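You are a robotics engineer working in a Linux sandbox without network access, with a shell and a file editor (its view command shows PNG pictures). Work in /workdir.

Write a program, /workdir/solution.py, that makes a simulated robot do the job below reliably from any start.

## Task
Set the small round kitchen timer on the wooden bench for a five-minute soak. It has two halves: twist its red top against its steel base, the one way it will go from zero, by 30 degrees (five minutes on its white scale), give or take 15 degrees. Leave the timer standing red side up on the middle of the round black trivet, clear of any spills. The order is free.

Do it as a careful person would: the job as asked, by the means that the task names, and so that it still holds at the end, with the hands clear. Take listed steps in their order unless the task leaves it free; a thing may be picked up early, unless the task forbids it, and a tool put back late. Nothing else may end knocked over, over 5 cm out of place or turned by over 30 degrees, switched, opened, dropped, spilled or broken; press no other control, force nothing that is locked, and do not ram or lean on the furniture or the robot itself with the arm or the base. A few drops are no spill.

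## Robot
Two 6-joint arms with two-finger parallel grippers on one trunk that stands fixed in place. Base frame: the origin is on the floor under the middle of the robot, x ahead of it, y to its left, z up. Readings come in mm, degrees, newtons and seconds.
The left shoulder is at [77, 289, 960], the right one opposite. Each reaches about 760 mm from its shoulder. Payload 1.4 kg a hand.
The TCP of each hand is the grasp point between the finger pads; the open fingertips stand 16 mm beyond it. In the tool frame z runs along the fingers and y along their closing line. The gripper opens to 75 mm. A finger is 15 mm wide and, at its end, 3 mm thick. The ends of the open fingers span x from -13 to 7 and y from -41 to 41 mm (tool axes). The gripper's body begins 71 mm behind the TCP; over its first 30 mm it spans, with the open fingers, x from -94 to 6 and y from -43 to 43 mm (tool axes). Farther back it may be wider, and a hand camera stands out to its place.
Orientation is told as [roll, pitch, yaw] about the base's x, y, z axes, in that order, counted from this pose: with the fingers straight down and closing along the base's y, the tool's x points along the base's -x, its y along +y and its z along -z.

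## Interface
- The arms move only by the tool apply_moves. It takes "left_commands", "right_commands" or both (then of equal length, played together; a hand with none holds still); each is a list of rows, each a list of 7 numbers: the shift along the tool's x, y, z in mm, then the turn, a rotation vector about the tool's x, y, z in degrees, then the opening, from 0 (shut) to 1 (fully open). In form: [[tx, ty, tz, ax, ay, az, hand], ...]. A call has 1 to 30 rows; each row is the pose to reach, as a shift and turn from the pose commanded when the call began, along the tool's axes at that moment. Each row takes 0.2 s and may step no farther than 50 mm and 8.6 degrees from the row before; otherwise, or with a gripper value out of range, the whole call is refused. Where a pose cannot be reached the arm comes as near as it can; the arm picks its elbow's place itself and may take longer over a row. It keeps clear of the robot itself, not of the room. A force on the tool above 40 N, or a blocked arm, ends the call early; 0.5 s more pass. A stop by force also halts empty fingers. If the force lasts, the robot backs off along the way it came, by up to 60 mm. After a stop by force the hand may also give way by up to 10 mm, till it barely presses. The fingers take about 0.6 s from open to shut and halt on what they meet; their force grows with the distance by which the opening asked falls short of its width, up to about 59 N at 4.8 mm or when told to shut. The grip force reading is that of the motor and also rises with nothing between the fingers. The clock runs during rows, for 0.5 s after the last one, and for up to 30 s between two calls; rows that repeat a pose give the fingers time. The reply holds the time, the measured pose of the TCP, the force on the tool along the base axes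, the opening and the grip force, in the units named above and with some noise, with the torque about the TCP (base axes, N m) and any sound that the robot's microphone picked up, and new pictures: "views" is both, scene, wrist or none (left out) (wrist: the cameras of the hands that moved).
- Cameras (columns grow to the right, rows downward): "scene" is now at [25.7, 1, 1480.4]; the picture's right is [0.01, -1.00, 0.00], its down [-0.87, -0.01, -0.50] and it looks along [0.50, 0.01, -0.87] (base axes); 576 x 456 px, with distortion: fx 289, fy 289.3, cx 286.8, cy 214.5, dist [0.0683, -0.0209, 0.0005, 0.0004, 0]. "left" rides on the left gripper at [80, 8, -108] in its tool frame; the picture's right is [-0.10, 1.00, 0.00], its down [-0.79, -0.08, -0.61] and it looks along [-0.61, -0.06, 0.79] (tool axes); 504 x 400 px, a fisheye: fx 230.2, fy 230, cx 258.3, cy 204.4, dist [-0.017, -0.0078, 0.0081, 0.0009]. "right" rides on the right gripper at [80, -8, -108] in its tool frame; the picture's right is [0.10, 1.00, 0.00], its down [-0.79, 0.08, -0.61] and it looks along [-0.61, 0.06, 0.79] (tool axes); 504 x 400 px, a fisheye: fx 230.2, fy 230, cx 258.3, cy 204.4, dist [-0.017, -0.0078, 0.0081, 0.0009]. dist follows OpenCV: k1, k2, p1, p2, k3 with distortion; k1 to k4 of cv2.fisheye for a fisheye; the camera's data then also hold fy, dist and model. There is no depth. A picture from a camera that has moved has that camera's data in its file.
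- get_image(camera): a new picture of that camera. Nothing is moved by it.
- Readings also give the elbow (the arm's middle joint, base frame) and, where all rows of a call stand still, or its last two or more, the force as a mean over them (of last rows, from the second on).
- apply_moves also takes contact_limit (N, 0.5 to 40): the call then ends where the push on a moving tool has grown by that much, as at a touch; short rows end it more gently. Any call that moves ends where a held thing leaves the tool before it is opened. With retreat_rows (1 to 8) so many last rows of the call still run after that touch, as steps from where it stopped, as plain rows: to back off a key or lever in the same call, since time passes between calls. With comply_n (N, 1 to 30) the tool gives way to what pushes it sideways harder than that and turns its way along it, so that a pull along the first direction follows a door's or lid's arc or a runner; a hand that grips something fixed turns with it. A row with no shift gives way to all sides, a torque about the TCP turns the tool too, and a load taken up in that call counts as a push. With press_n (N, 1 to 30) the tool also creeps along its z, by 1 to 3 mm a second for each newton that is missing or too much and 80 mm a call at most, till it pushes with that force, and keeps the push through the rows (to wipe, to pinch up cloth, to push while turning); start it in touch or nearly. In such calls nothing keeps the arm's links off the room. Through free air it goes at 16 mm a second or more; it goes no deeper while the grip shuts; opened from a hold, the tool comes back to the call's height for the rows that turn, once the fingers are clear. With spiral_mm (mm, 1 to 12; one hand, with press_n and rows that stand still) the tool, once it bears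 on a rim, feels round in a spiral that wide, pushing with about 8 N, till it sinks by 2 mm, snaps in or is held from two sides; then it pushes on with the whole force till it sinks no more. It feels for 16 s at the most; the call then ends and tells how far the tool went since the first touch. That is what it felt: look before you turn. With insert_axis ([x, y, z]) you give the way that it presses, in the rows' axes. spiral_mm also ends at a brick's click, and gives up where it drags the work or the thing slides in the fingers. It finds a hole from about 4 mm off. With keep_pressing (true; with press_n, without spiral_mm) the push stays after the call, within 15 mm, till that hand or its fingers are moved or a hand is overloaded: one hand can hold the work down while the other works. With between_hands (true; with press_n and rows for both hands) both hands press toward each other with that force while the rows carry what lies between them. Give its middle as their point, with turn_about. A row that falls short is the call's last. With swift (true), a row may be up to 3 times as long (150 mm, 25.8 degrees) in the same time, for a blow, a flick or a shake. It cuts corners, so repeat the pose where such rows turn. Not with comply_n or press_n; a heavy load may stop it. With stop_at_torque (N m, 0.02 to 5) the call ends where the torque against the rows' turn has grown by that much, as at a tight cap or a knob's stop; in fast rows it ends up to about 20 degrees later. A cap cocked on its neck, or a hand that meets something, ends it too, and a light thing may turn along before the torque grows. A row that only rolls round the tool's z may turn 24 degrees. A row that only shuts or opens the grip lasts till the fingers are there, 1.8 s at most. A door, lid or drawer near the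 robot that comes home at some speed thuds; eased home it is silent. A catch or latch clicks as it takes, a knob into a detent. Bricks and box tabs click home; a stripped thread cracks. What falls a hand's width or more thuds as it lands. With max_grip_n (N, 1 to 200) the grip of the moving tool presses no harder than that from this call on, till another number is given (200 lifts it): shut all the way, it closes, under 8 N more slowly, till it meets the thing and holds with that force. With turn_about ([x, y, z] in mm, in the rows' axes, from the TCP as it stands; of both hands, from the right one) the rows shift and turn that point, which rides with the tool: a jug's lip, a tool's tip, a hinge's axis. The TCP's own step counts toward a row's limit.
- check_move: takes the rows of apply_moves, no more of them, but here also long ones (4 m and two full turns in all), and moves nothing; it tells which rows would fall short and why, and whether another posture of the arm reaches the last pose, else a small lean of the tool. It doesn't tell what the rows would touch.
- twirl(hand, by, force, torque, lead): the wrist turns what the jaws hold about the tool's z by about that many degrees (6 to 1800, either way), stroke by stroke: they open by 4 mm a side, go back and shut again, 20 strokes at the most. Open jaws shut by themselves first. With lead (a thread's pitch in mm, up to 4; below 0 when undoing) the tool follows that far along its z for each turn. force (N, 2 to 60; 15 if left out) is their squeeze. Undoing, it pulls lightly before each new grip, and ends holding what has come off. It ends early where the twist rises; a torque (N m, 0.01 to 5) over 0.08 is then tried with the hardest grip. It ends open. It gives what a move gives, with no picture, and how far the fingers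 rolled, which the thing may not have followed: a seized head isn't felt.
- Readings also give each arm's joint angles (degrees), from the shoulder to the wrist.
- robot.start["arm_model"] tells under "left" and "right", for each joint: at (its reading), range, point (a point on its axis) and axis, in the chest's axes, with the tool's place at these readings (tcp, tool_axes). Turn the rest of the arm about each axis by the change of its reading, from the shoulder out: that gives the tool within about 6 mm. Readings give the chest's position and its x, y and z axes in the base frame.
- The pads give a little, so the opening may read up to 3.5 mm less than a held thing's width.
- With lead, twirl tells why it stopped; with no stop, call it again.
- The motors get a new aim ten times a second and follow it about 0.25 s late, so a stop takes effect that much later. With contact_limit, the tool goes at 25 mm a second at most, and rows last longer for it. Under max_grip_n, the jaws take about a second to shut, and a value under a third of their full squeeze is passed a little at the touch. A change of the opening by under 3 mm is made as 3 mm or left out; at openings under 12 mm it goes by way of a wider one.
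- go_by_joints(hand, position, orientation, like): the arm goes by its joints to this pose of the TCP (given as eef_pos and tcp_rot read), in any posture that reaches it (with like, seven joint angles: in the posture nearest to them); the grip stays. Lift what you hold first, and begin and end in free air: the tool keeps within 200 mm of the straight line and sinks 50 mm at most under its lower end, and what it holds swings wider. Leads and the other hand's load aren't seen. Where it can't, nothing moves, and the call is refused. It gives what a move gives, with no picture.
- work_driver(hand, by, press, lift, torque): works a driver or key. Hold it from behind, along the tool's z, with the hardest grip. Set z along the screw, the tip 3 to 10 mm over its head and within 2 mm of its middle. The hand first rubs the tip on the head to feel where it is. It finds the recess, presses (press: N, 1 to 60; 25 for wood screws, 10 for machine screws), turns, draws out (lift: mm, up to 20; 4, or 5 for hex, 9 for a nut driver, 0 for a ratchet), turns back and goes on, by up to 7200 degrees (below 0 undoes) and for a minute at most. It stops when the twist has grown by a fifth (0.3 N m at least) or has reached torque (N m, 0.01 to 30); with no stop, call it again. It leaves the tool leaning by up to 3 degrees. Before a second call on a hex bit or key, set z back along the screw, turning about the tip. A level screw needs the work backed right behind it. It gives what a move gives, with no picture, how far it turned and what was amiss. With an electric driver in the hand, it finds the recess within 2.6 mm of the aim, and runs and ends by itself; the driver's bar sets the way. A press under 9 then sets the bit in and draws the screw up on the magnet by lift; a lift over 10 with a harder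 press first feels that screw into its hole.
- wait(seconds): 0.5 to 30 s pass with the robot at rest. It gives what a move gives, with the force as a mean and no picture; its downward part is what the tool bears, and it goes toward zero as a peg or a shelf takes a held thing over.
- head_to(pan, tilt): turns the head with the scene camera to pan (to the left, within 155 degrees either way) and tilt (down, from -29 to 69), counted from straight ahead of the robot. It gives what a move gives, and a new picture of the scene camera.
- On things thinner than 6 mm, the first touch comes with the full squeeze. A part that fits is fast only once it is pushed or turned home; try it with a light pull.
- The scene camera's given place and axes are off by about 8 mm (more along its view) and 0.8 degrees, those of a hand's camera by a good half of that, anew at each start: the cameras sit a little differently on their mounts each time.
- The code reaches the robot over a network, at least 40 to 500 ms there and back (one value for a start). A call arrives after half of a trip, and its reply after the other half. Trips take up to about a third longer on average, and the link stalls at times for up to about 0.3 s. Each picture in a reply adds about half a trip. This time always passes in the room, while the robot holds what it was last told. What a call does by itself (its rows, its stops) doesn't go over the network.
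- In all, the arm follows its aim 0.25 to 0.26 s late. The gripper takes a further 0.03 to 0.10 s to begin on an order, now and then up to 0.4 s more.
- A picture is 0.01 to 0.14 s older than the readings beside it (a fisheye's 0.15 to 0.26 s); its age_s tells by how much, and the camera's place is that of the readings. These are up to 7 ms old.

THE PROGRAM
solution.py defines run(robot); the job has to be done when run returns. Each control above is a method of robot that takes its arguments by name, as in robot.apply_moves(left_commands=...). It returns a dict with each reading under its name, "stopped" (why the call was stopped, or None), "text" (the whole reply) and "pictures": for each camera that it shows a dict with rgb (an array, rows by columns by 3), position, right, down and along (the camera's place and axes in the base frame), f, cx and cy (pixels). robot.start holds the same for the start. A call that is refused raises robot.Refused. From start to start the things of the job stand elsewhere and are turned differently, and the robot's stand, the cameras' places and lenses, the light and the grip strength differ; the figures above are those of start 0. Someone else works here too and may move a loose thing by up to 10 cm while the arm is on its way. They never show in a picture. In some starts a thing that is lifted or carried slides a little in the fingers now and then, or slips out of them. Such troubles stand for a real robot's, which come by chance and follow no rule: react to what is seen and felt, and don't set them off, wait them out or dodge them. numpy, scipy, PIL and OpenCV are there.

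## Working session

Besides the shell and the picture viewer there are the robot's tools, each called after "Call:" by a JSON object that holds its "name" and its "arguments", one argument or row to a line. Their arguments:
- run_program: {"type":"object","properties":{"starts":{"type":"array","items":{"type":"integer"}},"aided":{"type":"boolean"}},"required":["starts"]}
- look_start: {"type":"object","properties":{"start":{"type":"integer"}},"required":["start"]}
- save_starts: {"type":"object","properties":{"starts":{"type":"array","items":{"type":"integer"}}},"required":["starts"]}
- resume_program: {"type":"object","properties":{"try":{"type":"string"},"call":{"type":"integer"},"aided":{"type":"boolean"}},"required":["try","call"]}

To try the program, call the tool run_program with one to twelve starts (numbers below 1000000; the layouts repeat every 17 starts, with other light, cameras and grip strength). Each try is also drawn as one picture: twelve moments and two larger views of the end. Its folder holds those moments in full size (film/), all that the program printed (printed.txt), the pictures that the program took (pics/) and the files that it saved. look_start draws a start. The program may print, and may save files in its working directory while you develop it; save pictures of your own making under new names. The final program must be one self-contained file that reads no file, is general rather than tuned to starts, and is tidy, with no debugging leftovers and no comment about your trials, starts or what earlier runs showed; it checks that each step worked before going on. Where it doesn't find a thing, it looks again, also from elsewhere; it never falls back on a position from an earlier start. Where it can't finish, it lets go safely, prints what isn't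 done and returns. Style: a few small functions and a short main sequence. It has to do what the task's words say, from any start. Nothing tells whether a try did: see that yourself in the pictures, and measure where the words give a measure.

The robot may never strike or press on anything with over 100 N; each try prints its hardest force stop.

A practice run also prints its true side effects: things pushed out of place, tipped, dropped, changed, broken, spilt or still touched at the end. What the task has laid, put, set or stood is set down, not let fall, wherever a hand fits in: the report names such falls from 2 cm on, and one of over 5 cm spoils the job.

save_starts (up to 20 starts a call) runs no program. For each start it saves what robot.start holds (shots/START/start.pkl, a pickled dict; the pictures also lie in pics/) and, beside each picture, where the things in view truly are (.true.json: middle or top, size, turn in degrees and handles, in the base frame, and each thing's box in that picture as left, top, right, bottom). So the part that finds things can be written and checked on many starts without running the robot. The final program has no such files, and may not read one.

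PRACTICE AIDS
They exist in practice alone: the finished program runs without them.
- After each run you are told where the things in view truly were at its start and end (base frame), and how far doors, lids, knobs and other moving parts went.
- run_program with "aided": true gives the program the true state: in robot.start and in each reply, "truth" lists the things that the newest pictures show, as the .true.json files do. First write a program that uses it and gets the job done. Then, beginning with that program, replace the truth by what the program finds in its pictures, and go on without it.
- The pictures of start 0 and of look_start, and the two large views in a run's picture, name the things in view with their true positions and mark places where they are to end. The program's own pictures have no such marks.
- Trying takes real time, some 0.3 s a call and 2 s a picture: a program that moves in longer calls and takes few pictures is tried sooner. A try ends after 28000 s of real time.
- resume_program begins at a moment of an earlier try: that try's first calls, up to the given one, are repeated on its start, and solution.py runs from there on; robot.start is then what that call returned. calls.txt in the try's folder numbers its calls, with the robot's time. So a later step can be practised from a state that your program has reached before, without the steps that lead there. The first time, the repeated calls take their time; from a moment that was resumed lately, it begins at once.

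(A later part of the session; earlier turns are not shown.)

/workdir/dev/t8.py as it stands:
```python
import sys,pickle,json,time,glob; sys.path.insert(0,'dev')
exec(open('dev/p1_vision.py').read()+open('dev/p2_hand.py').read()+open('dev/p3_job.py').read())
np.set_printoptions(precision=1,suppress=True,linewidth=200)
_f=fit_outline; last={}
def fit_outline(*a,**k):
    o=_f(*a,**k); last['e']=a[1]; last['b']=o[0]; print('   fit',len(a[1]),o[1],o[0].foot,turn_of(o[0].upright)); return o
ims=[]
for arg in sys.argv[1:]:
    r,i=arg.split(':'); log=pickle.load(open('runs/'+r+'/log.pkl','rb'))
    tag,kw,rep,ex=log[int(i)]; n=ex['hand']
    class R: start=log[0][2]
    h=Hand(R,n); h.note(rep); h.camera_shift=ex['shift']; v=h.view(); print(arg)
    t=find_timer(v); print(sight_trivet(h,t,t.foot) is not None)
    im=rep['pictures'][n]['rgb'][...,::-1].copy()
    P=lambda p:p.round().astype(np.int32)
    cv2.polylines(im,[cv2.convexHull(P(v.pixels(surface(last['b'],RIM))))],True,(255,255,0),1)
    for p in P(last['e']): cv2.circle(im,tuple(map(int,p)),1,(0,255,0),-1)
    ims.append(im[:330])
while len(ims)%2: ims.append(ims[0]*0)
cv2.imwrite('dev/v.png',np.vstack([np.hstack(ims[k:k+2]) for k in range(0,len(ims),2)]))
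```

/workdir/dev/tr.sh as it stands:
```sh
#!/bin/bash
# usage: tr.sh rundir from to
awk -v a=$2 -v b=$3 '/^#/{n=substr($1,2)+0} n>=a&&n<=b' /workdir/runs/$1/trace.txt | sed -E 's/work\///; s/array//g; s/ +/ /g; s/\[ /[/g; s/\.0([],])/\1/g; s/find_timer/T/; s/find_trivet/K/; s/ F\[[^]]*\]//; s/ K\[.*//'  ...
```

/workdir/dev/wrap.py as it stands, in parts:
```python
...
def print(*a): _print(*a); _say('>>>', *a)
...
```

```bash
cd /workdir; python3 - <<'E'
import pickle,cv2,numpy as np
ims=[];hs=[]
for s in (0,10,11):
    log=pickle.load(open(f'runs/010_start{s}/log.pkl','rb'))
    sc=[l for l in log if 'scene' in (l[2].get('pictures') or {})]
    k=[i for i,l in enumerate(sc) if any(o['name']=='kitchen timer' and o['tilt']>60 for o in l[2]['truth'])][0]
    print([o for o in sc[k][2]['truth'] if o['name'] in('dial','kitchen timer')])
    ims.append(cv2.resize(sc[k][2]['pictures']['scene']['rgb'][150:260,220:388],None,fx=3,fy=3,interpolation=cv2.INTER_CUBIC))
    h=[p['rgb'] for l in log[-8:] for n,p in (l[2].get('pictures') or {}).items() if n!='scene']
    hs.append(h[-1][:330])
cv2.imwrite('dev/v.png',np.vstack([np.hstack(ims),np.hstack(hs)])[...,::-1])
E
```

```text
[{'name': 'dial', 'centre': [336.0, -14.0, 771.0], 'moves': 'turns', 'axis': [0.8, -0.6, 0.0], 'pivot': [342.0, -19.0, 771.0], 'now': 0.0, 'shut_open': [0.0, 355.0]}, {'name': 'kitchen timer', 'centre': [360.0, -32.0, 771.0], 'size': [62.0, 62.0, 34.0], 'yaw': 53.0, 'tilt': 90, 'foot_top_z': [735.0, 806.0]}]
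[{'name': 'dial', 'centre': [384.0, 96.0, 771.0], 'moves': 'turns', 'axis': [0.27, -0.96, 0.0], 'pivot': [386.0, 88.0, 771.0], 'now': 0.2, 'shut_open': [0.0, 355.0]}, {'name': 'kitchen timer', 'centre': [392.0, 67.0, 771.0], 'size': [62.0, 62.0, 34.0], 'yaw': -164.0, 'tilt': 90, 'foot_top_z': [731.0, 811.0]}]
[{'name': 'dial', 'centre': [549.0, 38.0, 771.0], 'moves': 'turns', 'axis': [-0.07, -1.0, 0.0], 'pivot': [549.0, 30.0, 771.0], 'now': 0.5, 'shut_open': [0.0, 355.0]}, {'name': 'kitchen timer', 'centre': [547.0, 8.0, 771.0], 'size': [62.0, 62.0, 34.0], 'yaw': -4.0, 'tilt': 90, 'foot_top_z': [727.0, 815.0]}]
```

View /workdir/dev/v.png

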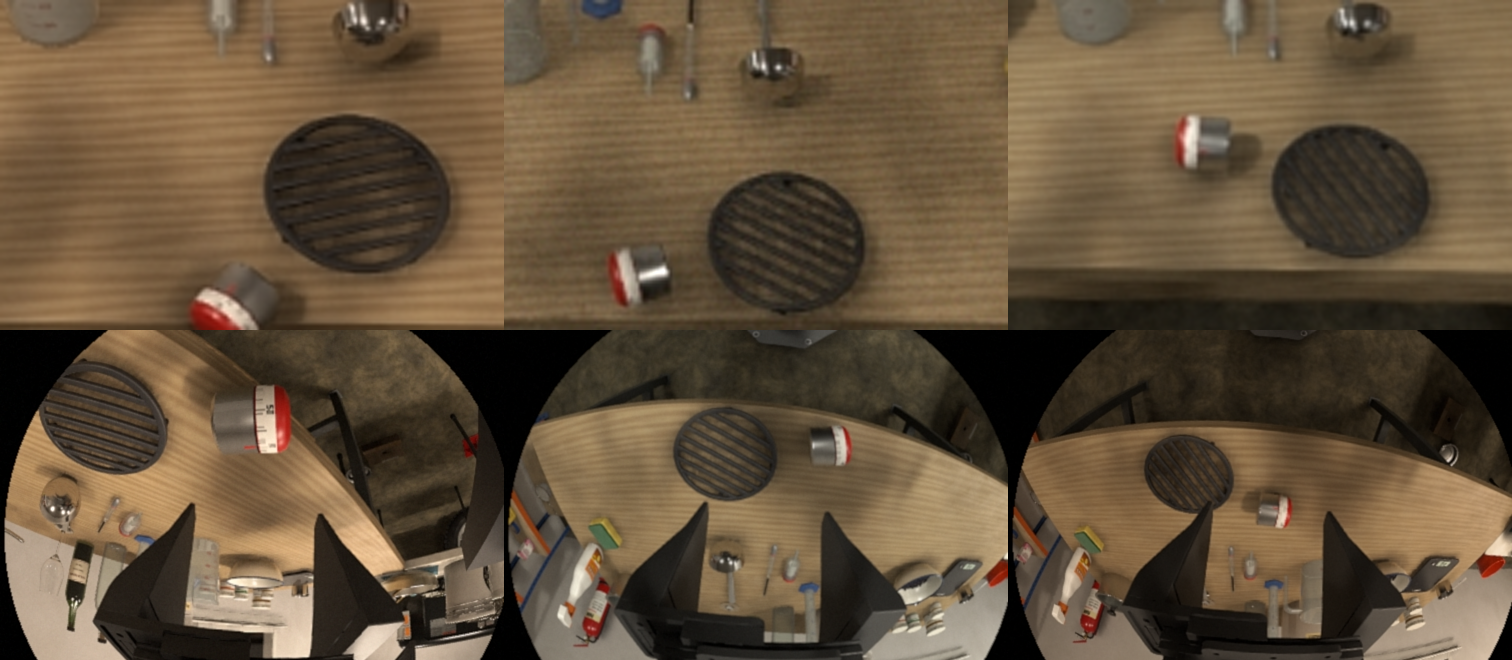

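```bash
cd /workdir; echo S4; dev/tr.sh 010_start4 92 110 230| sed 's/carry\/carry\///'; echo S15; dev/tr.sh 010_start15 21 25 200; python3 dev/t8.py 010_start16:91 010_start16:129 010_start16:154 010_start16:52 | grep -v "fit.*\[ *1[0-9][0-9][0-9]"
```

```text
S4

#92 grasp/set_opening t153.9 r p[462. 33.2 816.2] r[2.2 -27.2 -4.8] lag[7.8 -2.3 4. ] w60.9 dial 31.8 base [467, 24, 775] yaw -148.0 tilt 0
#93 lift t154.9 r p[455.7 27.5 818.5] r[0.3 -25.6 -3.9] lag[1.5 -8. -10.7] w60.9 dial 31.1 base [459, 17, 777] yaw -148.0 tilt 2
#94 lift t155.9 r p[454.8 27.7 827.6] r[-0.1 -25. -3.7] lag[0.6 -7.8 -16.3] w60.9 dial 31.0 base [458, 17, 786] yaw -148.0 tilt 3
#95 lift t156.6 r p[455.5 27.8 831.7] r[-0.1 -24.9 -3.7] lag[1.3 -7.7 -17.8] w60.9 dial 30.9 base [458, 18, 790] yaw -148.0 tilt 3
#96 travel/travel t158.4 r p[444.7 18.7 833.8] r[2.2 -24.3 25.7] lag[-0.9 -4.5 -16.2] w60.9 dial 30.7 base [445, 12, 792] yaw -118.0 tilt 4
#97 travel/travel t160.1 r p[437.5 4.4 832.4] r[2.8 -26. 55.2] lag[-1.7 -3.4 -16.5] w60.9 dial 30.6 base [438, -1, 791] yaw -88.0 tilt 3
#98 travel/travel t162.3 r p[432.5 -10.8 843.9] r[2.2 -28.3 86.3] lag[1.1 -5.1 -5.8] w60.9 dial 30.3 base [432, -14, 804] yaw -58.0 tilt 3 | T (([429.1, -10.1, 792.8]), ([3.4, 2. ])) | K (([437.3, -1.9, 735.6]), ([3.8,
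#99 carry/centre_over/travel/travel t163.5 r p[439.4 -6.2 843.8] r[2.2 -28.3 86.3] lag[0.7 -4.9 -5.9] w60.9 dial 30.2 base [439, -10, 804] yaw -58.0 tilt 3 | T (([436.1, -5.2, 792.4]), ([3.5, 1.9])) | K (([437.6, -1.7, 734.4]), ([
#100 set_down t164.8 r p[441.6 -4.6 833.6] r[1.9 -28.5 86.5] lag[2.9 -3.3 -1.1] w60.9 dial 30.1 base [442, -8, 794] yaw -58.0 tilt 3
#101 set_down t165.9 r p[442.1 -4.7 818.8] r[1.9 -28.5 86.4] lag[3.4 -3.4 -0.9] w60.9 dial 30.0 base [442, -8, 779] yaw -58.0 tilt 3
#102 set_down t166.9 r p[443.2 -3.5 815.9] r[1.7 -28.7 86.5] lag[4.5 -2.2 5.1] w60.9 dial 28.7 base [444, -7, 777] yaw -59.0 tilt 3
#103 set_down t167.8 r p[443.6 -3.3 815.5] r[1.7 -28.9 86.6] lag[4.9 -2. 10.6] w60.9 dial 27.8 base [444, -7, 777] yaw -60.0 tilt 3
#104 set_down t168.8 r p[444.1 -2. 815.1] r[1.4 -29.1 86.7] lag[5.4 -0.7 15.7] w60.9 dial 25.2 base [445, -5, 777] yaw -63.0 tilt 3
#105 set_down t169.9 r p[447. 0.1 815.2] r[0.7 -29.7 87. ] lag[8.3 1.4 21. ] w60.9 dial 18.9 base [448, -3, 776] yaw -69.0 tilt 3
#106 set_down t170.8 r p[448.5 0.9 814.5] r[0.3 -29.9 87.2] lag[9.8 2.2 25.5] w60.9 dial 15.6 base [450, -2, 776] yaw -72.0 tilt 3
#107 set_down/let_go t171.6 r p[448.2 -0. 816.1] r[0.4 -29.8 87.2] lag[-0.3 -0.9 1.6] w60.9 dial 17.4 base [449, -3, 777] yaw -71.0 tilt 3
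#108 carry/set_down/let_go/set_opening t173.4 r p[448. 1. 816.7] r[0.5 -29.7 87.3] lag[-0.5 0.1 2.2] w74.8 dial 17.1 base [450, -4, 775] yaw -71.0 tilt 0
#109 set_down/let_go t174.9 r p[448.4 -1.5 864.1] r[1.2 -28.8 86.9] lag[0.4 -2.5 -12.6] w74.8 dial 17.0 base [450, -4, 775] yaw -71.0 tilt 0
#110 inspect/hover t177.7 r p[452.8 -1.7 851.5] r[-0.7 -29.1 38.3] lag[4.3 -2.6 -8. ] w74.8 dial 16.7 base [450, -4, 775] yaw -71.0 tilt 0 | T (([447.2, 5.9, 765.2]), ([2.7, -1.9])) | read_dial [-161.1 16.7] | K (([437.2, -1.3, 73

S15

#21 carry/carry/grasp t41.2 l p[531.4 202.1 794.9] r[-0.3 -29.5 0.4] lag[2. 0.5 6.8] w74.5 dial 30.8 base [532, 205, 757] yaw -79.0 tilt 0 | T (([532.3, 202.6, 741.5]), ([0.2, -1.2]))
#22 carry/carry/grasp/set_opening t43.0 l p[531.6 202.1 794.5] r[0. -29.9 0.5] lag[2.2 0.5 6.4] w60.8 dial 30.5 base [532, 205, 757] yaw -79.0 tilt 0
#23 carry/carry/lift t44.5 l p[524.3 204.8 819.7] r[0.4 -28.5 0.4] lag[-5.1 3.2 -3.4] w50.9 dial 31.4 base [519, 208, 757] yaw -84.0 tilt 0 |>>> Trouble: the timer is not between the fingers
#24 survey/park/let_go t45.0 l p[526.9 203.7 822.8] r[0.3 -29. 0.4] lag[2.6 -1.1 3.1] w0.0 stopped in row 1 (left hand): the held thing left the tool; the commanded pose is now the measured one dial 3
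#25 survey/park/let_go/set_opening t46.3 l p[527. 204.1 822.7] r[0.3 -29. 0.4] lag[0.1 0.4 -0.1] w74.9 dial 31.3 base [519, 208, 757] yaw -84.0 tilt 0

010_start16:91
   fit 87 79 [ 540.5 -141.3  792.7] [-1.2 -4.7  0. ]
   fit 52 48 [ 519.5 -130.9  743.3] [ 1.4 -2.7 -0.1]
False
010_start16:129
   fit 87 80 [ 539.8 -140.3  790.2] [-1.1 -4.5  0. ]
   fit 53 47 [ 519.4 -130.9  743.1] [ 1.4 -2.8 -0.1]
False
010_start16:154
   fit 87 77 [ 541.8 -140.7  794.3] [-0.6 -5.   0. ]
   fit 52 48 [ 519.6 -130.9  742.9] [ 1.3 -2.8 -0.1]
False
010_start16:52
   fit 89 7 [251.3 258.4 740.9] [1.5 1.4 0. ]
   fit 83 28 [367.7  92.5 739.4] [-6.  -9.3  0. ]
   fit 69 62 [469.7   1.2 786.7] [1.7 0.5 0. ]
False
```

View /workdir/dev/v.png

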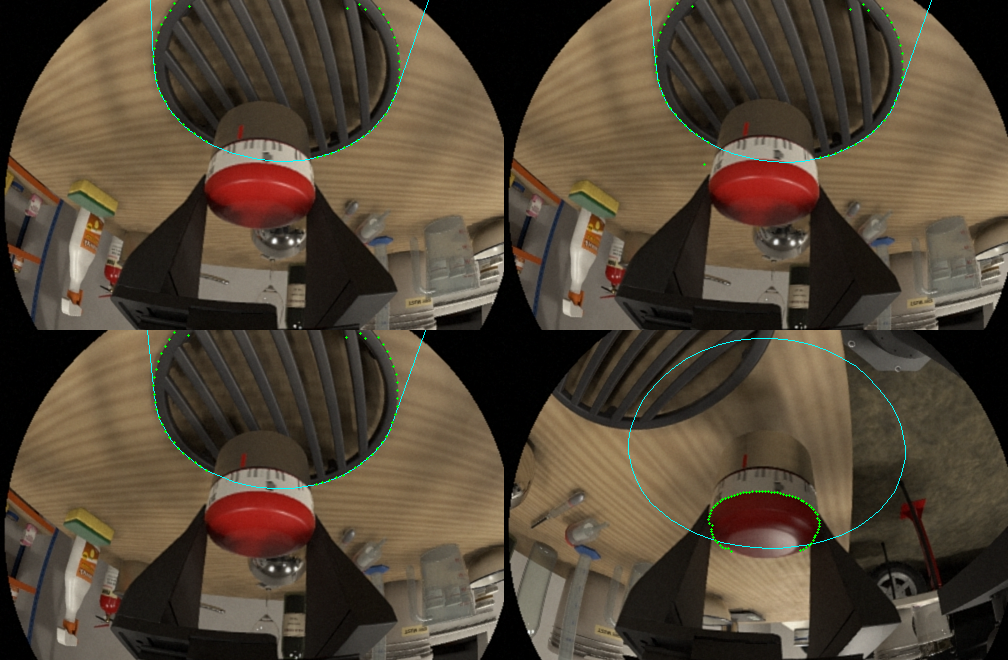

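```bash
cd /workdir; ls; ls dev; wc -l dev/p*.py; cat dev/build.sh; cat dev/p1_vision.py
```

```text
__pycache__
dev
pics
runs
shots
solution.py
start0
base.py
build.sh
calib.py
drop.py
e1.py
e2.py
e3.py
e4.py
e5.py
fitprof.py
kin.py
m1.png
m2.png
p1_vision.py
p2_hand.py
p3_job.py
reach.py
reachmap.py
stats.py
steps.sh
stiff.py
t2.py
t3.py
t4.py
t5.py
t6.py
t7.py
t8.py
t_start.py
tips.py
tips2.py
tips3.py
tr.sh
v.png
vis.py
wrap.py
  251 dev/p1_vision.py
  137 dev/p2_hand.py
  251 dev/p3_job.py
  639 total
#!/bin/bash
cd /workdir; cat dev/p1_vision.py dev/p2_hand.py dev/p3_job.py > solution.py
[ "$1" = drop ] && cat dev/drop.py >> solution.py
[ "$1" = final ] || cat dev/wrap.py >> solution.py
python3 -m py_compile solution.py && wc -l solution.py
"""Set the kitchen timer to five minutes and stand it on the middle of the trivet.

One hand takes the red top, presses the steel base on to the bench so that it stays put, and
twists. The setting is then read off the scale, and the timer is carried low to the trivet.
Lengths are in mm and angles in degrees, in the robot's base frame.
"""
from collections import namedtuple

import cv2
import numpy as np
from scipy.ndimage import gaussian_filter1d, map_coordinates
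from scipy.optimize import least_squares
from scipy.spatial.transform import Rotation

BENCH = 740.0                       # height of the bench top
TIMER_RADIUS = 31.0
CAP = [(31, 49), (29.5, 54), (27, 56), (15, 60.9), (0, 62)]     # (radius, height) of the red top
POINTER_HEIGHTS = np.arange(26.0, 32.0)                         # the red mark on the steel base
NUMERAL_HEIGHTS = np.arange(42.0, 47.1, 0.5)                    # one numeral every 60 degrees
TRIVET_RADIUS, TRIVET_HEIGHT = 90.0, 18.0
RIM = [(90, 10), (90, 18)]          # (radius, height) of the trivet's rim

UP = np.array([0.0, 0.0, 1.0])
Body = namedtuple("Body", "foot upright")       # middle of a thing's underside, and its lean


class Mishap(Exception):
    """A step did not work out: the hands withdraw and the bench is looked over anew."""


# ---------------------------------------------------------------- geometry

def unit(v):
    return v / np.linalg.norm(v, axis=-1, keepdims=True)


def wrap(angle):
    return (angle + 180) % 360 - 180


def bearing(v):
    return np.degrees(np.arctan2(v[1], v[0]))


def heading(angle):
    angle = np.radians(angle)
    return np.stack([np.cos(angle), np.sin(angle), np.zeros_like(angle)], axis=-1)


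def apart(a, b):
    """Distance across the bench."""
    return np.linalg.norm((a - b)[..., :2], axis=-1)


def turned(vector):
    return Rotation.from_rotvec(vector, degrees=True).as_matrix()


def turn_of(matrix):
    return Rotation.from_matrix(matrix).as_rotvec(degrees=True)


def along(body, height):
    return body.foot + height * body.upright[:, 2]


def surface(body, profile):
    """Points on a round thing of this profile."""
    ring = heading(np.arange(0, 360, 5.0))
    return body.foot + np.vstack([r * ring + z * UP for r, z in profile]) @ body.upright.T


def bench_grid(xs, ys):
    return np.stack(np.meshgrid(xs, ys, [BENCH]), axis=-1).reshape(-1, 3)


# ---------------------------------------------------------------- seeing

class View:
    """A picture together with its camera's place and lens."""

    def __init__(self, picture, shift=0.0):
        self.rgb = picture["rgb"].astype(np.float32)
        self.origin = np.asarray(picture["position"]) + shift
        self.axes = np.column_stack([picture[key] for key in ("right", "down", "along")])
        self.focal = np.array([picture["f"], picture["fy"]])
        self.centre = np.array([picture["cx"], picture["cy"]])
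        self.angles = np.linspace(0, 1.05, 300)
        t, k = self.angles, np.asarray(picture["dist"])
        if picture["model"] != "fisheye":
            t, k = np.tan(t), k[[0, 1, 4]]
        self.radii = t * np.polyval([*k[::-1], 1], t * t)

    def pixels(self, points):
        v = (points - self.origin) @ self.axes
        angle = np.arctan2(np.linalg.norm(v[..., :2], axis=-1), v[..., 2])
        radius = np.interp(angle, self.angles, self.radii, right=5.0)
        return self.centre + self.focal * radius[..., None] * unit(v[..., :2] + 1e-9)

    def rays(self, pixels):
        m = (pixels - self.centre) / self.focal + 1e-9
        angle = np.interp(np.linalg.norm(m, axis=-1), self.radii, self.angles)[..., None]
        return np.concatenate([np.sin(angle) * unit(m), np.cos(angle)], axis=-1) @ self.axes.T

    def blank_out(self, points):
        """Make the part of the picture that these points span count as unknown."""
        cv2.fillConvexPoly(self.rgb, cv2.convexHull(np.int32(self.pixels(points))), [np.nan] * 3)

    def redness(self):
        """About 0 on wood and grey and over 1 on red, whatever the colour cast."""
        r, g, b = np.log(cv2.GaussianBlur(self.rgb, (0, 0), 0.7) + 10).transpose(2, 0, 1)
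        hue, warmth, lit = r - 2 * g + b, r - g, g > np.median(g)
        return np.minimum(hue - np.median(hue[lit]), 1.5 * (warmth - np.median(warmth[lit])))


def sample(image, pixels):
    """The image's values at these pixels; not a number outside it."""
    return map_coordinates(image, [pixels[..., 1], pixels[..., 0]], order=1, cval=np.nan)


def edge_near(image, pixels, reach, least):
    """Where the image falls most steeply outwards, near the convex outline of these pixels."""
    hull = cv2.convexHull(pixels.astype(np.float32))[:, 0]
    hull = np.vstack([hull, hull[:1]])
    length = np.r_[0, np.cumsum(np.linalg.norm(np.diff(hull, axis=0), axis=1))]
    stations = np.linspace(0, length[-1], 90, endpoint=False)
    points = np.column_stack([np.interp(stations, length, hull[:, k]) for k in (0, 1)])
    normals = unit(np.roll(points, -2, 0) - np.roll(points, 2, 0))[:, ::-1] * [1, -1]
    steps = np.arange(-reach, reach + 0.1, 0.25)
    values = sample(image, points[:, None] + steps[:, None] * normals[:, None])
    fall = np.nan_to_num(-4 * gaussian_filter1d(values, 3, order=1, mode="nearest"))
    return (points + steps[fall.argmax(1), None] * normals)[fall.max(1) > least]


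def fit_outline(view, edge, profile, guess, glossy=False):
    """The pose at which a round thing shows this edge, and the number of points that agree.

    On a glossy thing, an edge inside the outline may be just that of a sheen and counts less.
    """
    rays = view.rays(edge)
    middle = unit(guess.foot + profile[0][1] * UP - view.origin)
    across = unit(np.cross(middle, view.axes[:, 0]))
    frame = np.column_stack([across, np.cross(middle, across), middle])
    sides = heading(np.arange(0, 360, 3.0))[:, :2].T
    height_weight = np.sum((guess.foot - view.origin) ** 2) / 4e5     # size tells little from afar

    def extents(directions):
        local = directions @ frame
        return local[:, :2] / np.maximum(local[:, 2:], 1e-3) @ sides

    def body(x):
        return Body(guess.foot + x[:3], turned([x[3], x[4], 0]) @ guess.upright)

    def misses(x):
        return (seen - extents(surface(body(x), profile) - view.origin).max(0)).max(1) * view.focal[0]

    def residuals(x, outer, inner):
        miss = misses(x)
        scale = np.where(miss > 0, outer, inner)
        softened = scale * np.sign(miss) * np.sqrt(np.log1p((miss / scale) ** 2))
        return np.r_[softened, height_weight * (guess.foot[2] + x[2] - BENCH), x[3:] / 3]

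    seen, x = extents(rays), np.zeros(5)
    for scales in ((3.0, 0.9 if glossy else 3.0), (0.6, 0.6)):
        x = least_squares(residuals, x, args=scales, ftol=1e-3, max_nfev=20).x
    return body(x), np.sum(np.abs(misses(x)) < 1.0)


def lean_of(body):
    return np.linalg.norm(turn_of(body.upright)[:2])


def find_timer(view):
    """The timer, told by the size, height and shape of its red top; None if it is not seen."""
    mask = cv2.morphologyEx(np.uint8(view.redness() > 0.45), cv2.MORPH_OPEN, np.ones((3, 3)))
    red = view.rgb[..., 0] - 1.25 * view.rgb[..., 1]
    best, most = None, 42
    for blob in cv2.findContours(mask, cv2.RETR_EXTERNAL, cv2.CHAIN_APPROX_NONE)[0]:
        if cv2.contourArea(blob) < 50:
            continue
        rays = view.rays(blob[:, 0])
        middle = unit(rays.mean(0))
        distance = TIMER_RADIUS / np.linalg.norm(np.cross(rays, middle), axis=1).max()
        foot = view.origin + distance * middle - CAP[1][1] * UP
        if abs(foot[2] - BENCH - 15) > 30 + 0.2 * distance:
            continue
        edge = edge_near(red, blob[:, 0], 4, 5)
        if len(edge) > most:
            timer, agree = fit_outline(view, edge, CAP, Body(foot, np.eye(3)), glossy=True)
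            on_bench = 280 < timer.foot[0] < 800 and abs(timer.foot[1]) < 550
            if agree > most and on_bench and lean_of(timer) < 45:
                best, most = timer, agree
    return best


def find_trivet(view, places, least, upright=np.eye(3)):
    """The trivet, a dark disc with light wood round it, near one of these places, or None."""
    light = cv2.GaussianBlur(view.rgb[..., 0], (0, 0), 0.7)
    ring = heading(np.arange(0, 360, 12.0))
    rings = np.array([r * ring for r in TRIVET_RADIUS + np.array([-12, -4, 10, 20])])
    rings = (rings + TRIVET_HEIGHT * UP) @ upright.T
    values = sample(light, view.pixels(places[:, None, None] + rings))
    inside, outside = values[:, :2].min(1), values[:, 2:].min(1)
    score = np.nan_to_num((outside - inside) / (outside + inside + 10)).clip(0, 0.35).sum(1)
    trivet = Body(places[score.argmax()], upright)
    distance = np.linalg.norm(trivet.foot - view.origin)
    for reach in (14, 8, 4, 0):
        outline = view.pixels(surface(trivet, RIM))
        edge = edge_near(-light, outline, 3 + reach * view.focal[0] / distance, 4)
        if len(edge) < 20:
            return None
        trivet, agree = fit_outline(view, edge, RIM, trivet)
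    return trivet if agree > least and lean_of(trivet) < 14 else None


def bare_places(view, timer, trivet):
    """Places on the bench with only wood round them, as told by the colour beside the trivet."""
    def colours(points):
        r, g, b = (np.log(sample(layer, view.pixels(points)) + 10) for layer in layers)
        return np.stack([r, r - g, g - b], axis=-1)

    layers, ring = cv2.split(cv2.GaussianBlur(view.rgb, (0, 0), 1.0)), heading(np.arange(0, 360, 15.0))
    wood = np.nanmedian(colours(trivet.foot + (TRIVET_RADIUS + 30) * ring), axis=0)
    places = bench_grid(np.arange(350, 621, 10.0), np.arange(-350, 351, 10.0))
    discs = places[:, None] + np.vstack([radius * ring for radius in (12, 25, 40, 55)])
    wooden = np.all(np.abs(colours(discs) - wood) < [0.55, 0.12, 0.15], axis=-1)
    passing = np.cross(unit(discs - view.origin), along(timer, 31) - view.origin)
    bare = np.all(wooden | (np.linalg.norm(passing, axis=-1) < 55), axis=1)
    return places[bare & (apart(places, trivet.foot) > TRIVET_RADIUS + 68)]


def read_dial(view, timer):
    """The way the pointer faces and the angle that it shows on the scale; None if it is hidden."""
    towards = timer.upright.T @ (view.origin - timer.foot)
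    half = np.degrees(np.arccos(TIMER_RADIUS / max(apart(towards, 0), 50))) - 15
    angles = bearing(towards) + np.arange(-half, half)

    def around(image, heights):
        wall = TIMER_RADIUS * heading(angles) + heights[:, None, None] * UP
        return sample(image, view.pixels(timer.foot + wall @ timer.upright.T)).mean(0)

    red, white = around(view.redness(), POINTER_HEIGHTS), around(view.rgb[..., 1], NUMERAL_HEIGHTS)
    if np.isnan(red + white).any() or red.max() - np.median(red) < 0.2:
        return None
    pointer = angles[gaussian_filter1d(red, 1.5).argmax()]
    paper = cv2.morphologyEx(white[None], cv2.MORPH_CLOSE, np.ones((1, 25)))[0]
    ink = (0.92 - white / paper).clip(0)
    phase = np.degrees(np.angle(np.sum(ink * np.exp(6j * np.radians(angles))))) / 6
    if ink.sum() < 0.5:
        return None
    return pointer, (pointer - phase + 7) % 60 - 7
```

```bash
cd /workdir; cat dev/p2_hand.py; cat dev/p3_job.py
```

```text
# ---------------------------------------------------------------- the hands

FINGERS_DOWN = np.diag([-1.0, 1.0, -1.0])
FINGERTIP = np.array([7.0, 0.0, 16.0])          # tool frame, between the open fingers' corners
FINGER_GAP = 75.0
JOINT_STIFFNESS = np.array([80, 80, 80, 80, 10, 10, 10.0])      # N m per radian


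def posture(yaw, tilt, axis=UP):
    """Tool axes with the fingers leaning `tilt` towards the bearing `yaw`, closing across `axis`."""
    roll = -np.degrees(np.arctan2(axis @ heading(yaw + 90), axis[2]))
    return turned(yaw * UP) @ turned([roll, 0, 0]) @ turned([0, -tilt, 0]) @ FINGERS_DOWN


def finger_corner(patch, outwards, downwards):
    """Inner edge and tip of the dark finger in a patch, or None if it does not stand out."""
    level = (np.percentile(patch[downwards > 20], 20) + np.median(patch[downwards < 20])) / 2
    labels = cv2.connectedComponents(np.uint8(patch < level))[1]
    finger = labels == np.bincount(labels[-1], weights=labels[-1] > 0).argmax()
    top = finger.any(1).argmax()
    inner = outwards[finger[top + 24:top + 80].argmax(1)]
    wedge = top > 0 and len(inner) > 40 and 320 < finger[top:top + 24].sum() < 700
    clean = wedge and inner.std() < 0.7 and inner.min() > outwards[0]
    return (np.median(inner), downwards[top]) if clean else None


class Hand:
    """One arm: its readings, the pose last commanded, and its camera."""

    def __init__(self, robot, name):
        self.robot, self.name = robot, name
        self.model = robot.start["arm_model"][name]
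        self.shoulder = np.array(self.model["point"][0]) + robot.start["chest position"]
        self.note(robot.start)
        self.aim, self.aim_axes, self.opening = self.tcp, self.axes, 1.0
        self.brightest, self.camera_shift = 0.0, None
        self.calibrate()

    def note(self, reply):
        self.reply = reply
        self.tcp = np.array(reply[f"{self.name}_eef_pos"])
        turn = Rotation.from_euler("xyz", reply[f"{self.name}_tcp_rot"], degrees=True)
        self.axes = turn.as_matrix() @ FINGERS_DOWN

    def facing(self, place):
        return bearing(place - self.shoulder)

    def tilt_for(self, place):
        """The least tilt of the fingers with which the hand reaches this place."""
        return (apart(place, self.shoulder) - 455) / 4.3

    def swing(self, place, tilt):
        """How far the hand can turn aside at this place and still reach it."""
        share = np.clip((self.tilt_for(place) + 3) / tilt, 0, 1)
        return min(np.degrees(np.arccos(share)), 58)

    def command(self, point, axes, step=30.0, turn_step=6.0, look=False):
        """Command this pose along a straight line; tell whether the call ran as asked."""
        shift, turn = self.aim_axes.T @ (point - self.aim), turn_of(self.aim_axes.T @ axes)
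        count = max(np.linalg.norm(shift) / step, np.linalg.norm(turn) / turn_step, 1)
        count = min(int(np.ceil(count)), 28)
        shares = [k / count for k in range(1, count + 1)] + ([1.0, 1.0] if look else [])
        rows = [np.r_[share * shift, share * turn, self.opening].tolist() for share in shares]
        self.note(self.robot.apply_moves(**{f"{self.name}_commands": rows},
                                         views="wrist" if look else "none"))
        whole = not self.reply["stopped"] and "out of reach" not in self.reply["text"]
        self.aim, self.aim_axes = (point, axes) if whole else (self.tcp, self.axes)
        return whole

    def steer(self, shift, axes=None, **how):
        """Shift the hand as it is read, and turn it to these axes, allowing for its lag."""
        turn = np.eye(3) if axes is None else axes @ self.axes.T
        return self.command(self.aim + shift, turn @ self.aim_axes, **how)

    def set_opening(self, opening, look=False):
        self.opening = opening
        self.steer(np.zeros(3), look=look)

    def check_hold(self):
        if abs(self.reply[f"{self.name}_gripper_width"] - 2 * TIMER_RADIUS) > 6:
            raise Mishap("the timer is not between the fingers")

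    def let_go(self):
        """Ease off, open, and rise clear of whatever is between the fingers."""
        self.command(self.tcp, self.axes)
        self.set_opening(1.0)
        self.command(self.tcp + 60 * UP, self.axes, step=15)

    def park(self):
        """Withdraw to the side, out of the head camera's view of the bench."""
        rest = np.array([300, np.sign(self.shoulder[1]) * 380, 1000])
        if np.linalg.norm(self.tcp - rest) < 30:
            return
        if self.opening < 1 or self.tcp[2] < BENCH + 110:
            self.let_go()
        self.command(rest, posture(0, 0), look=self.camera_shift is None)
        self.calibrate()

    def give(self, force):
        """How far to shift and turn the command so that the soft joints push with this force."""
        turn, offset, joints = np.eye(3), np.zeros(3), []
        angles = np.array(self.reply[f"{self.name}_joint angles"]) - self.model["at"]
        for point, axis, angle in zip(np.array(self.model["point"]), np.array(self.model["axis"]), angles):
            joints.append((turn @ point + offset, turn @ axis))
            step = turned(axis * angle)
            turn, offset = turn @ step, offset + turn @ (point - step @ point)
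        tcp = turn @ self.model["tcp"] + offset
        levers = np.array([np.cross(axis, tcp - point) for point, axis in joints])
        bends = levers @ force / 1000 / JOINT_STIFFNESS
        return bends @ levers, turned(np.degrees(bends @ [axis for _, axis in joints]))

    def view(self):
        shift = np.zeros(3) if self.camera_shift is None else self.axes @ self.camera_shift
        return View(self.reply["pictures"][self.name], shift)

    def calibrate(self):
        """Find how the camera truly sits from the open fingertips, the same in every picture."""
        if self.camera_shift is not None:
            return
        view = self.view()
        self.brightest = np.maximum(self.brightest, view.rgb[..., 0])
        sight = FINGERTIP - self.axes.T @ (view.origin - self.tcp)
        side = np.array([0.0, 1.0, 0.0])
        down = unit(np.cross(sight, side))
        outwards, downwards = np.arange(20, 70, 0.25), np.arange(-18, 36, 0.25)
        corners = []
        for sign in (-1, 1):
            plane = FINGERTIP + sign * outwards[:, None] * side + downwards[:, None, None] * down
            patch = sample(self.brightest, view.pixels(self.tcp + plane @ self.axes.T))
            corners.append(finger_corner(patch, outwards, downwards))
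        if None in corners or abs(corners[0][1] - corners[1][1]) > 2:
            return
        (left, left_tip), (right, right_tip) = corners
        seen = sight + side * (right - left) / 2 + down * (left_tip + right_tip) / 2
        self.camera_shift = sight - seen * FINGER_GAP / (left + right)


# ---------------------------------------------------------------- handling the timer

GRIP = 54.0                     # height of the grasp point over the timer's foot
HOVER = 45.0                    # height of the open hand over the grasp point while it looks
CARRY = 35.0                    # height of the carried timer over the bench
PRESS = 17.0                    # newtons on the base that keep it from turning along
LEVEL = 13.0                    # a smaller lean of the timer may be just the hand's own
TWIST_TILT, EASY_TILT, MOST_TILT = 23.0, 33.0, 50.0


def sight_timer(hand):
    hand.calibrate()
    timer = find_timer(hand.view())
    if timer is None:
        raise Mishap("the timer is not where it was seen")
    return timer


def sight_trivet(hand, timer, place):
    """The trivet in the hand's picture, even if it has been moved from this place; or None."""
    view, near = hand.view(), np.arange(-130, 131, 10.0)
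    view.blank_out(surface(timer, [(TIMER_RADIUS, 0), *CAP]))
    level = timer.upright if lean_of(timer) < LEVEL else np.eye(3)
    return find_trivet(view, bench_grid(place[0] + near, place[1] + near), 30, level)


def hover(hand, timer, yaw, tilt, height=HOVER):
    hand.command(along(timer, GRIP) + height * UP, posture(yaw, tilt, timer.upright[:, 2]), look=True)
    return sight_timer(hand)


def inspect(hand, place):
    """Look at the timer from close by, going round it till the pointer shows."""
    timer = Body(place, np.eye(3))
    views = [(0, 2 * HOVER)] * int(apart(hand.tcp, place) > 40) + [(side, HOVER) for side in (0, 1, -1)]
    for side, height in views:
        tilt = np.clip(hand.tilt_for(timer.foot) + 7, 30, MOST_TILT)
        yaw = hand.facing(timer.foot) + side * hand.swing(timer.foot, tilt)
        timer = hover(hand, timer, yaw, tilt, height)
        if height == HOVER:
            dial = read_dial(hand.view(), timer)
            if dial or lean_of(timer) > LEVEL:
                break
    return timer, *(dial or (None, None))


def grasp(hand, timer, yaw, tilt):
    """Steer the open fingers down round the red top by the camera, and shut them."""
    place = timer.foot
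    timer = hover(hand, timer, yaw, tilt)
    if hand.camera_shift is None:
        raise Mishap("the fingertips cannot be made out")
    for attempt in range(12):
        if apart(timer.foot, place) > 30:
            raise Mishap("the timer has been moved")
        miss = timer.upright.T @ (hand.tcp - timer.foot) - GRIP * UP
        aside, above = apart(miss, 0), miss[2]
        if aside < 4 + attempt / 4 and abs(above) < 2.5 + attempt / 6:
            hand.set_opening(0.0)
            hand.check_hold()
            return timer
        height = 35 if aside > 7 or attempt == 0 else 12 if above > 22 else 0
        axes = posture(yaw, tilt, timer.upright[:, 2]) if attempt == 0 else None
        hand.steer(along(timer, GRIP + height) - hand.tcp, axes, step=12, look=True)
        timer = sight_timer(hand)
    raise Mishap("the fingers do not get round the timer")


def twist(hand, timer, angle):
    """Turn the red top clockwise by this angle, pressing the base down so that it stays."""
    tilt = max(hand.tilt_for(timer.foot) + 3, 15)
    timer = grasp(hand, timer, hand.facing(timer.foot) + angle / 2, tilt)
    point, axes = hand.tcp, hand.axes
    twisted = turned(-angle * timer.upright[:, 2]) @ axes
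    shift, bend = hand.give(-PRESS * UP)
    if hand.command(point + shift, bend @ axes, step=10):
        if hand.command(point + shift, bend @ twisted, turn_step=3):
            hand.command(point, twisted, step=10)
    hand.let_go()


def lift(hand, height):
    for _ in range(4):
        if hand.tcp[2] < height - 3:
            hand.steer((height - hand.tcp[2]) * UP, step=10)
            hand.check_hold()


def travel(hand, point, axes):
    """Carry the timer in short legs, making up for the arm's sag after each."""
    start, start_axes, turn = hand.tcp, hand.axes, turn_of(axes @ hand.axes.T)
    legs = int(max(np.linalg.norm(point - start) / 70, np.linalg.norm(turn) / 35)) + 1
    for share in np.arange(1, legs + 1) / legs:
        hand.steer(start + share * (point - start) - hand.tcp, turned(share * turn) @ start_axes,
                   step=15, look=share == 1)
        hand.check_hold()


def set_down(hand, floor):
    """Lower the hand to about this height, the last part in small steps, till the timer is borne."""
    for _ in range(20):
        before = hand.tcp[2]
        step = np.clip(before - floor - 6, 5, 15)
        hand.steer(-step * UP, step=5)
        hand.check_hold()
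        stuck, lag = before - hand.tcp[2] < 0.4 * step, hand.tcp[2] - hand.aim[2]
        if stuck and lag > (5 if hand.tcp[2] < floor + 8 else 25):
            break
    place = hand.tcp - GRIP * UP
    hand.let_go()
    return place


def centre_over(hand, place, tilt):
    """Bring the held timer over the trivet's middle; the height to lower the hand to, or None."""
    for _ in range(5):
        timer = find_timer(hand.view())
        trivet = timer and sight_trivet(hand, timer, place)
        if not trivet or hand.tilt_for(trivet.foot) > tilt + 2:
            return None
        place, miss = trivet.foot, trivet.upright.T @ (timer.foot - trivet.foot)
        if apart(miss, 0) < 6:
            break
        travel(hand, hand.tcp - miss * [1, 1, 0], hand.axes)
    return hand.tcp[2] - miss[2] + TRIVET_HEIGHT


def carry(hand, timer, pointer, goal, reader, trivet):
    """Stand the timer at the goal, turned so that the reader's camera will see the pointer."""
    place = timer.foot
    tilt = np.clip(max(hand.tilt_for(place), hand.tilt_for(goal)) + 6, 27, MOST_TILT)
    turn = 180 if pointer is None else reader.facing(goal) + 180 - pointer
    turn = wrap(turn - hand.facing(goal) + hand.facing(place)) * (lean_of(timer) < LEVEL)
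    first, last = (np.clip(turn / 2, -hand.swing(p, tilt), hand.swing(p, tilt)) for p in (place, goal))
    timer = grasp(hand, timer, hand.facing(place) - first, tilt)
    home, home_axes = hand.tcp, hand.axes
    floor = home[2] - TRIVET_HEIGHT * (apart(place, trivet) < TRIVET_RADIUS)
    lift(hand, floor + CARRY)
    righting = turned(-0.6 * turn_of(timer.upright) * (lean_of(timer) > LEVEL))
    turning = turned((hand.facing(goal) + last - hand.facing(place) + first) * UP)
    travel(hand, np.r_[goal[:2], floor + CARRY], turning @ righting @ home_axes)
    level = centre_over(hand, goal, tilt) if goal is trivet else floor
    if level is None:
        travel(hand, np.r_[home[:2], floor + CARRY], home_axes)
        set_down(hand, home[2])
        raise Mishap("the trivet is not where it was seen")
    return set_down(hand, level)


# ---------------------------------------------------------------- the job

SETTING = 30.0                  # five minutes
SPARE = 5.0                     # the clockwork runs back a little before the job is over


def overviews(robot, hands):
    """Pictures of the whole bench, one after another from different places."""
    for pan, tilt in ((0, 58), (20, 48), (-20, 48)):
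        yield View(robot.head_to(pan=pan, tilt=tilt)["pictures"]["scene"])
    for hand in hands:
        for y in (0.7 * hand.shoulder[1], 0):
            hand.command(np.array([350, y, 1000]), posture(0, 10), look=True)
            hand.calibrate()
            yield hand.view()
        hand.park()


def survey(robot, hands):
    """Where the timer and the trivet are, and the bare places on the bench."""
    for hand in hands:
        hand.park()
    timer, trivet = None, None
    bench = bench_grid(np.arange(330, 760, 10.0), np.arange(-450, 451, 10.0))
    for view in overviews(robot, hands):
        timer = timer or find_timer(view)
        if not trivet:
            trivet, trivet_view = find_trivet(view, bench, 55), view
        if timer and trivet:
            return timer.foot, trivet.foot, bare_places(trivet_view, timer, trivet)
    raise Mishap(f"the {'trivet' if timer else 'timer'} cannot be found")


def work_spot(bare, place, trivet, hands):
    """A bare place on the way to the trivet that these hands reach with ease."""
    if not len(bare):
        raise Mishap("there is no bare place on the bench")
    strain = sum((hand.tilt_for(bare) - 10).clip(0) ** 2 for hand in hands)
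    return bare[np.argmin(apart(bare, place) + apart(bare, trivet) + strain)]


def stands_centred(hand, timer, place):
    trivet = apart(timer.foot, place) < 130 and sight_trivet(hand, timer, place)
    if not trivet:
        return False
    miss = trivet.upright.T @ (timer.foot - trivet.foot) - TRIVET_HEIGHT * UP
    return np.linalg.norm(miss) < 15 and (trivet.upright.T @ timer.upright)[2, 2] > 0.98


def hand_for(hands, placer, place):
    """The hand that is to place the timer, if it reaches it with ease; else the nearer one."""
    if placer.tilt_for(place) < EASY_TILT:
        return placer
    return min(hands, key=lambda hand: hand.tilt_for(place) - 5 * (hand is placer))


def work(robot, hands, done):
    """Look at the timer and do what is due, till it is seen to be set and on the trivet."""
    place, trivet, bare = survey(robot, hands)
    able = [hand for hand in hands if max(hand.tilt_for(place), hand.tilt_for(trivet)) < EASY_TILT - 3]
    placer = min(able or hands, key=lambda hand: hand.tilt_for(trivet))
    for _ in range(12):
        hand = hand_for(hands, placer, place)
        hands[hand is hands[0]].park()
        timer, pointer, setting = inspect(hand, place)
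        place, moved = timer.foot, apart(timer.foot, place) > 40
        done["placed"] = stands_centred(hand, timer, trivet)
        if pointer is not None:
            done["set"] = (-8 if done["placed"] else -4) < setting - SETTING < 10
            if all(done.values()):
                return
        level = lean_of(timer) < LEVEL
        if moved:
            continue
        if level and hand is placer and pointer is not None and not done["set"] and hand.tilt_for(place) < TWIST_TILT:
            twist(hand, timer, SETTING + SPARE - setting)
        elif level and hand is placer and (done["set"] or hand.tilt_for(trivet) < TWIST_TILT - 4):
            place = carry(hand, timer, pointer, trivet, placer, trivet)
        else:
            place = carry(hand, timer, pointer, work_spot(bare, place, trivet, (hand, placer)), placer, trivet)
    raise Mishap("the steps do not lead to the end")


def run(robot):
    hands = [Hand(robot, name) for name in ("left", "right")]
    done = {"set": False, "placed": False}
    for _ in range(6):
        try:
            work(robot, hands, done)
            place, trivet, _ = survey(robot, hands)
            done["placed"] = apart(place, trivet) < 35
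        except (Mishap, robot.Refused) as mishap:
            print("Trouble:", mishap)
            continue
        if all(done.values()):
            print("The timer is set to five minutes and stands on the middle of the trivet.")
            return
    for hand in hands:
        hand.park()
    print("Not done: the timer is not seen to be", " or ".join(step for step in done if not done[step]))
```

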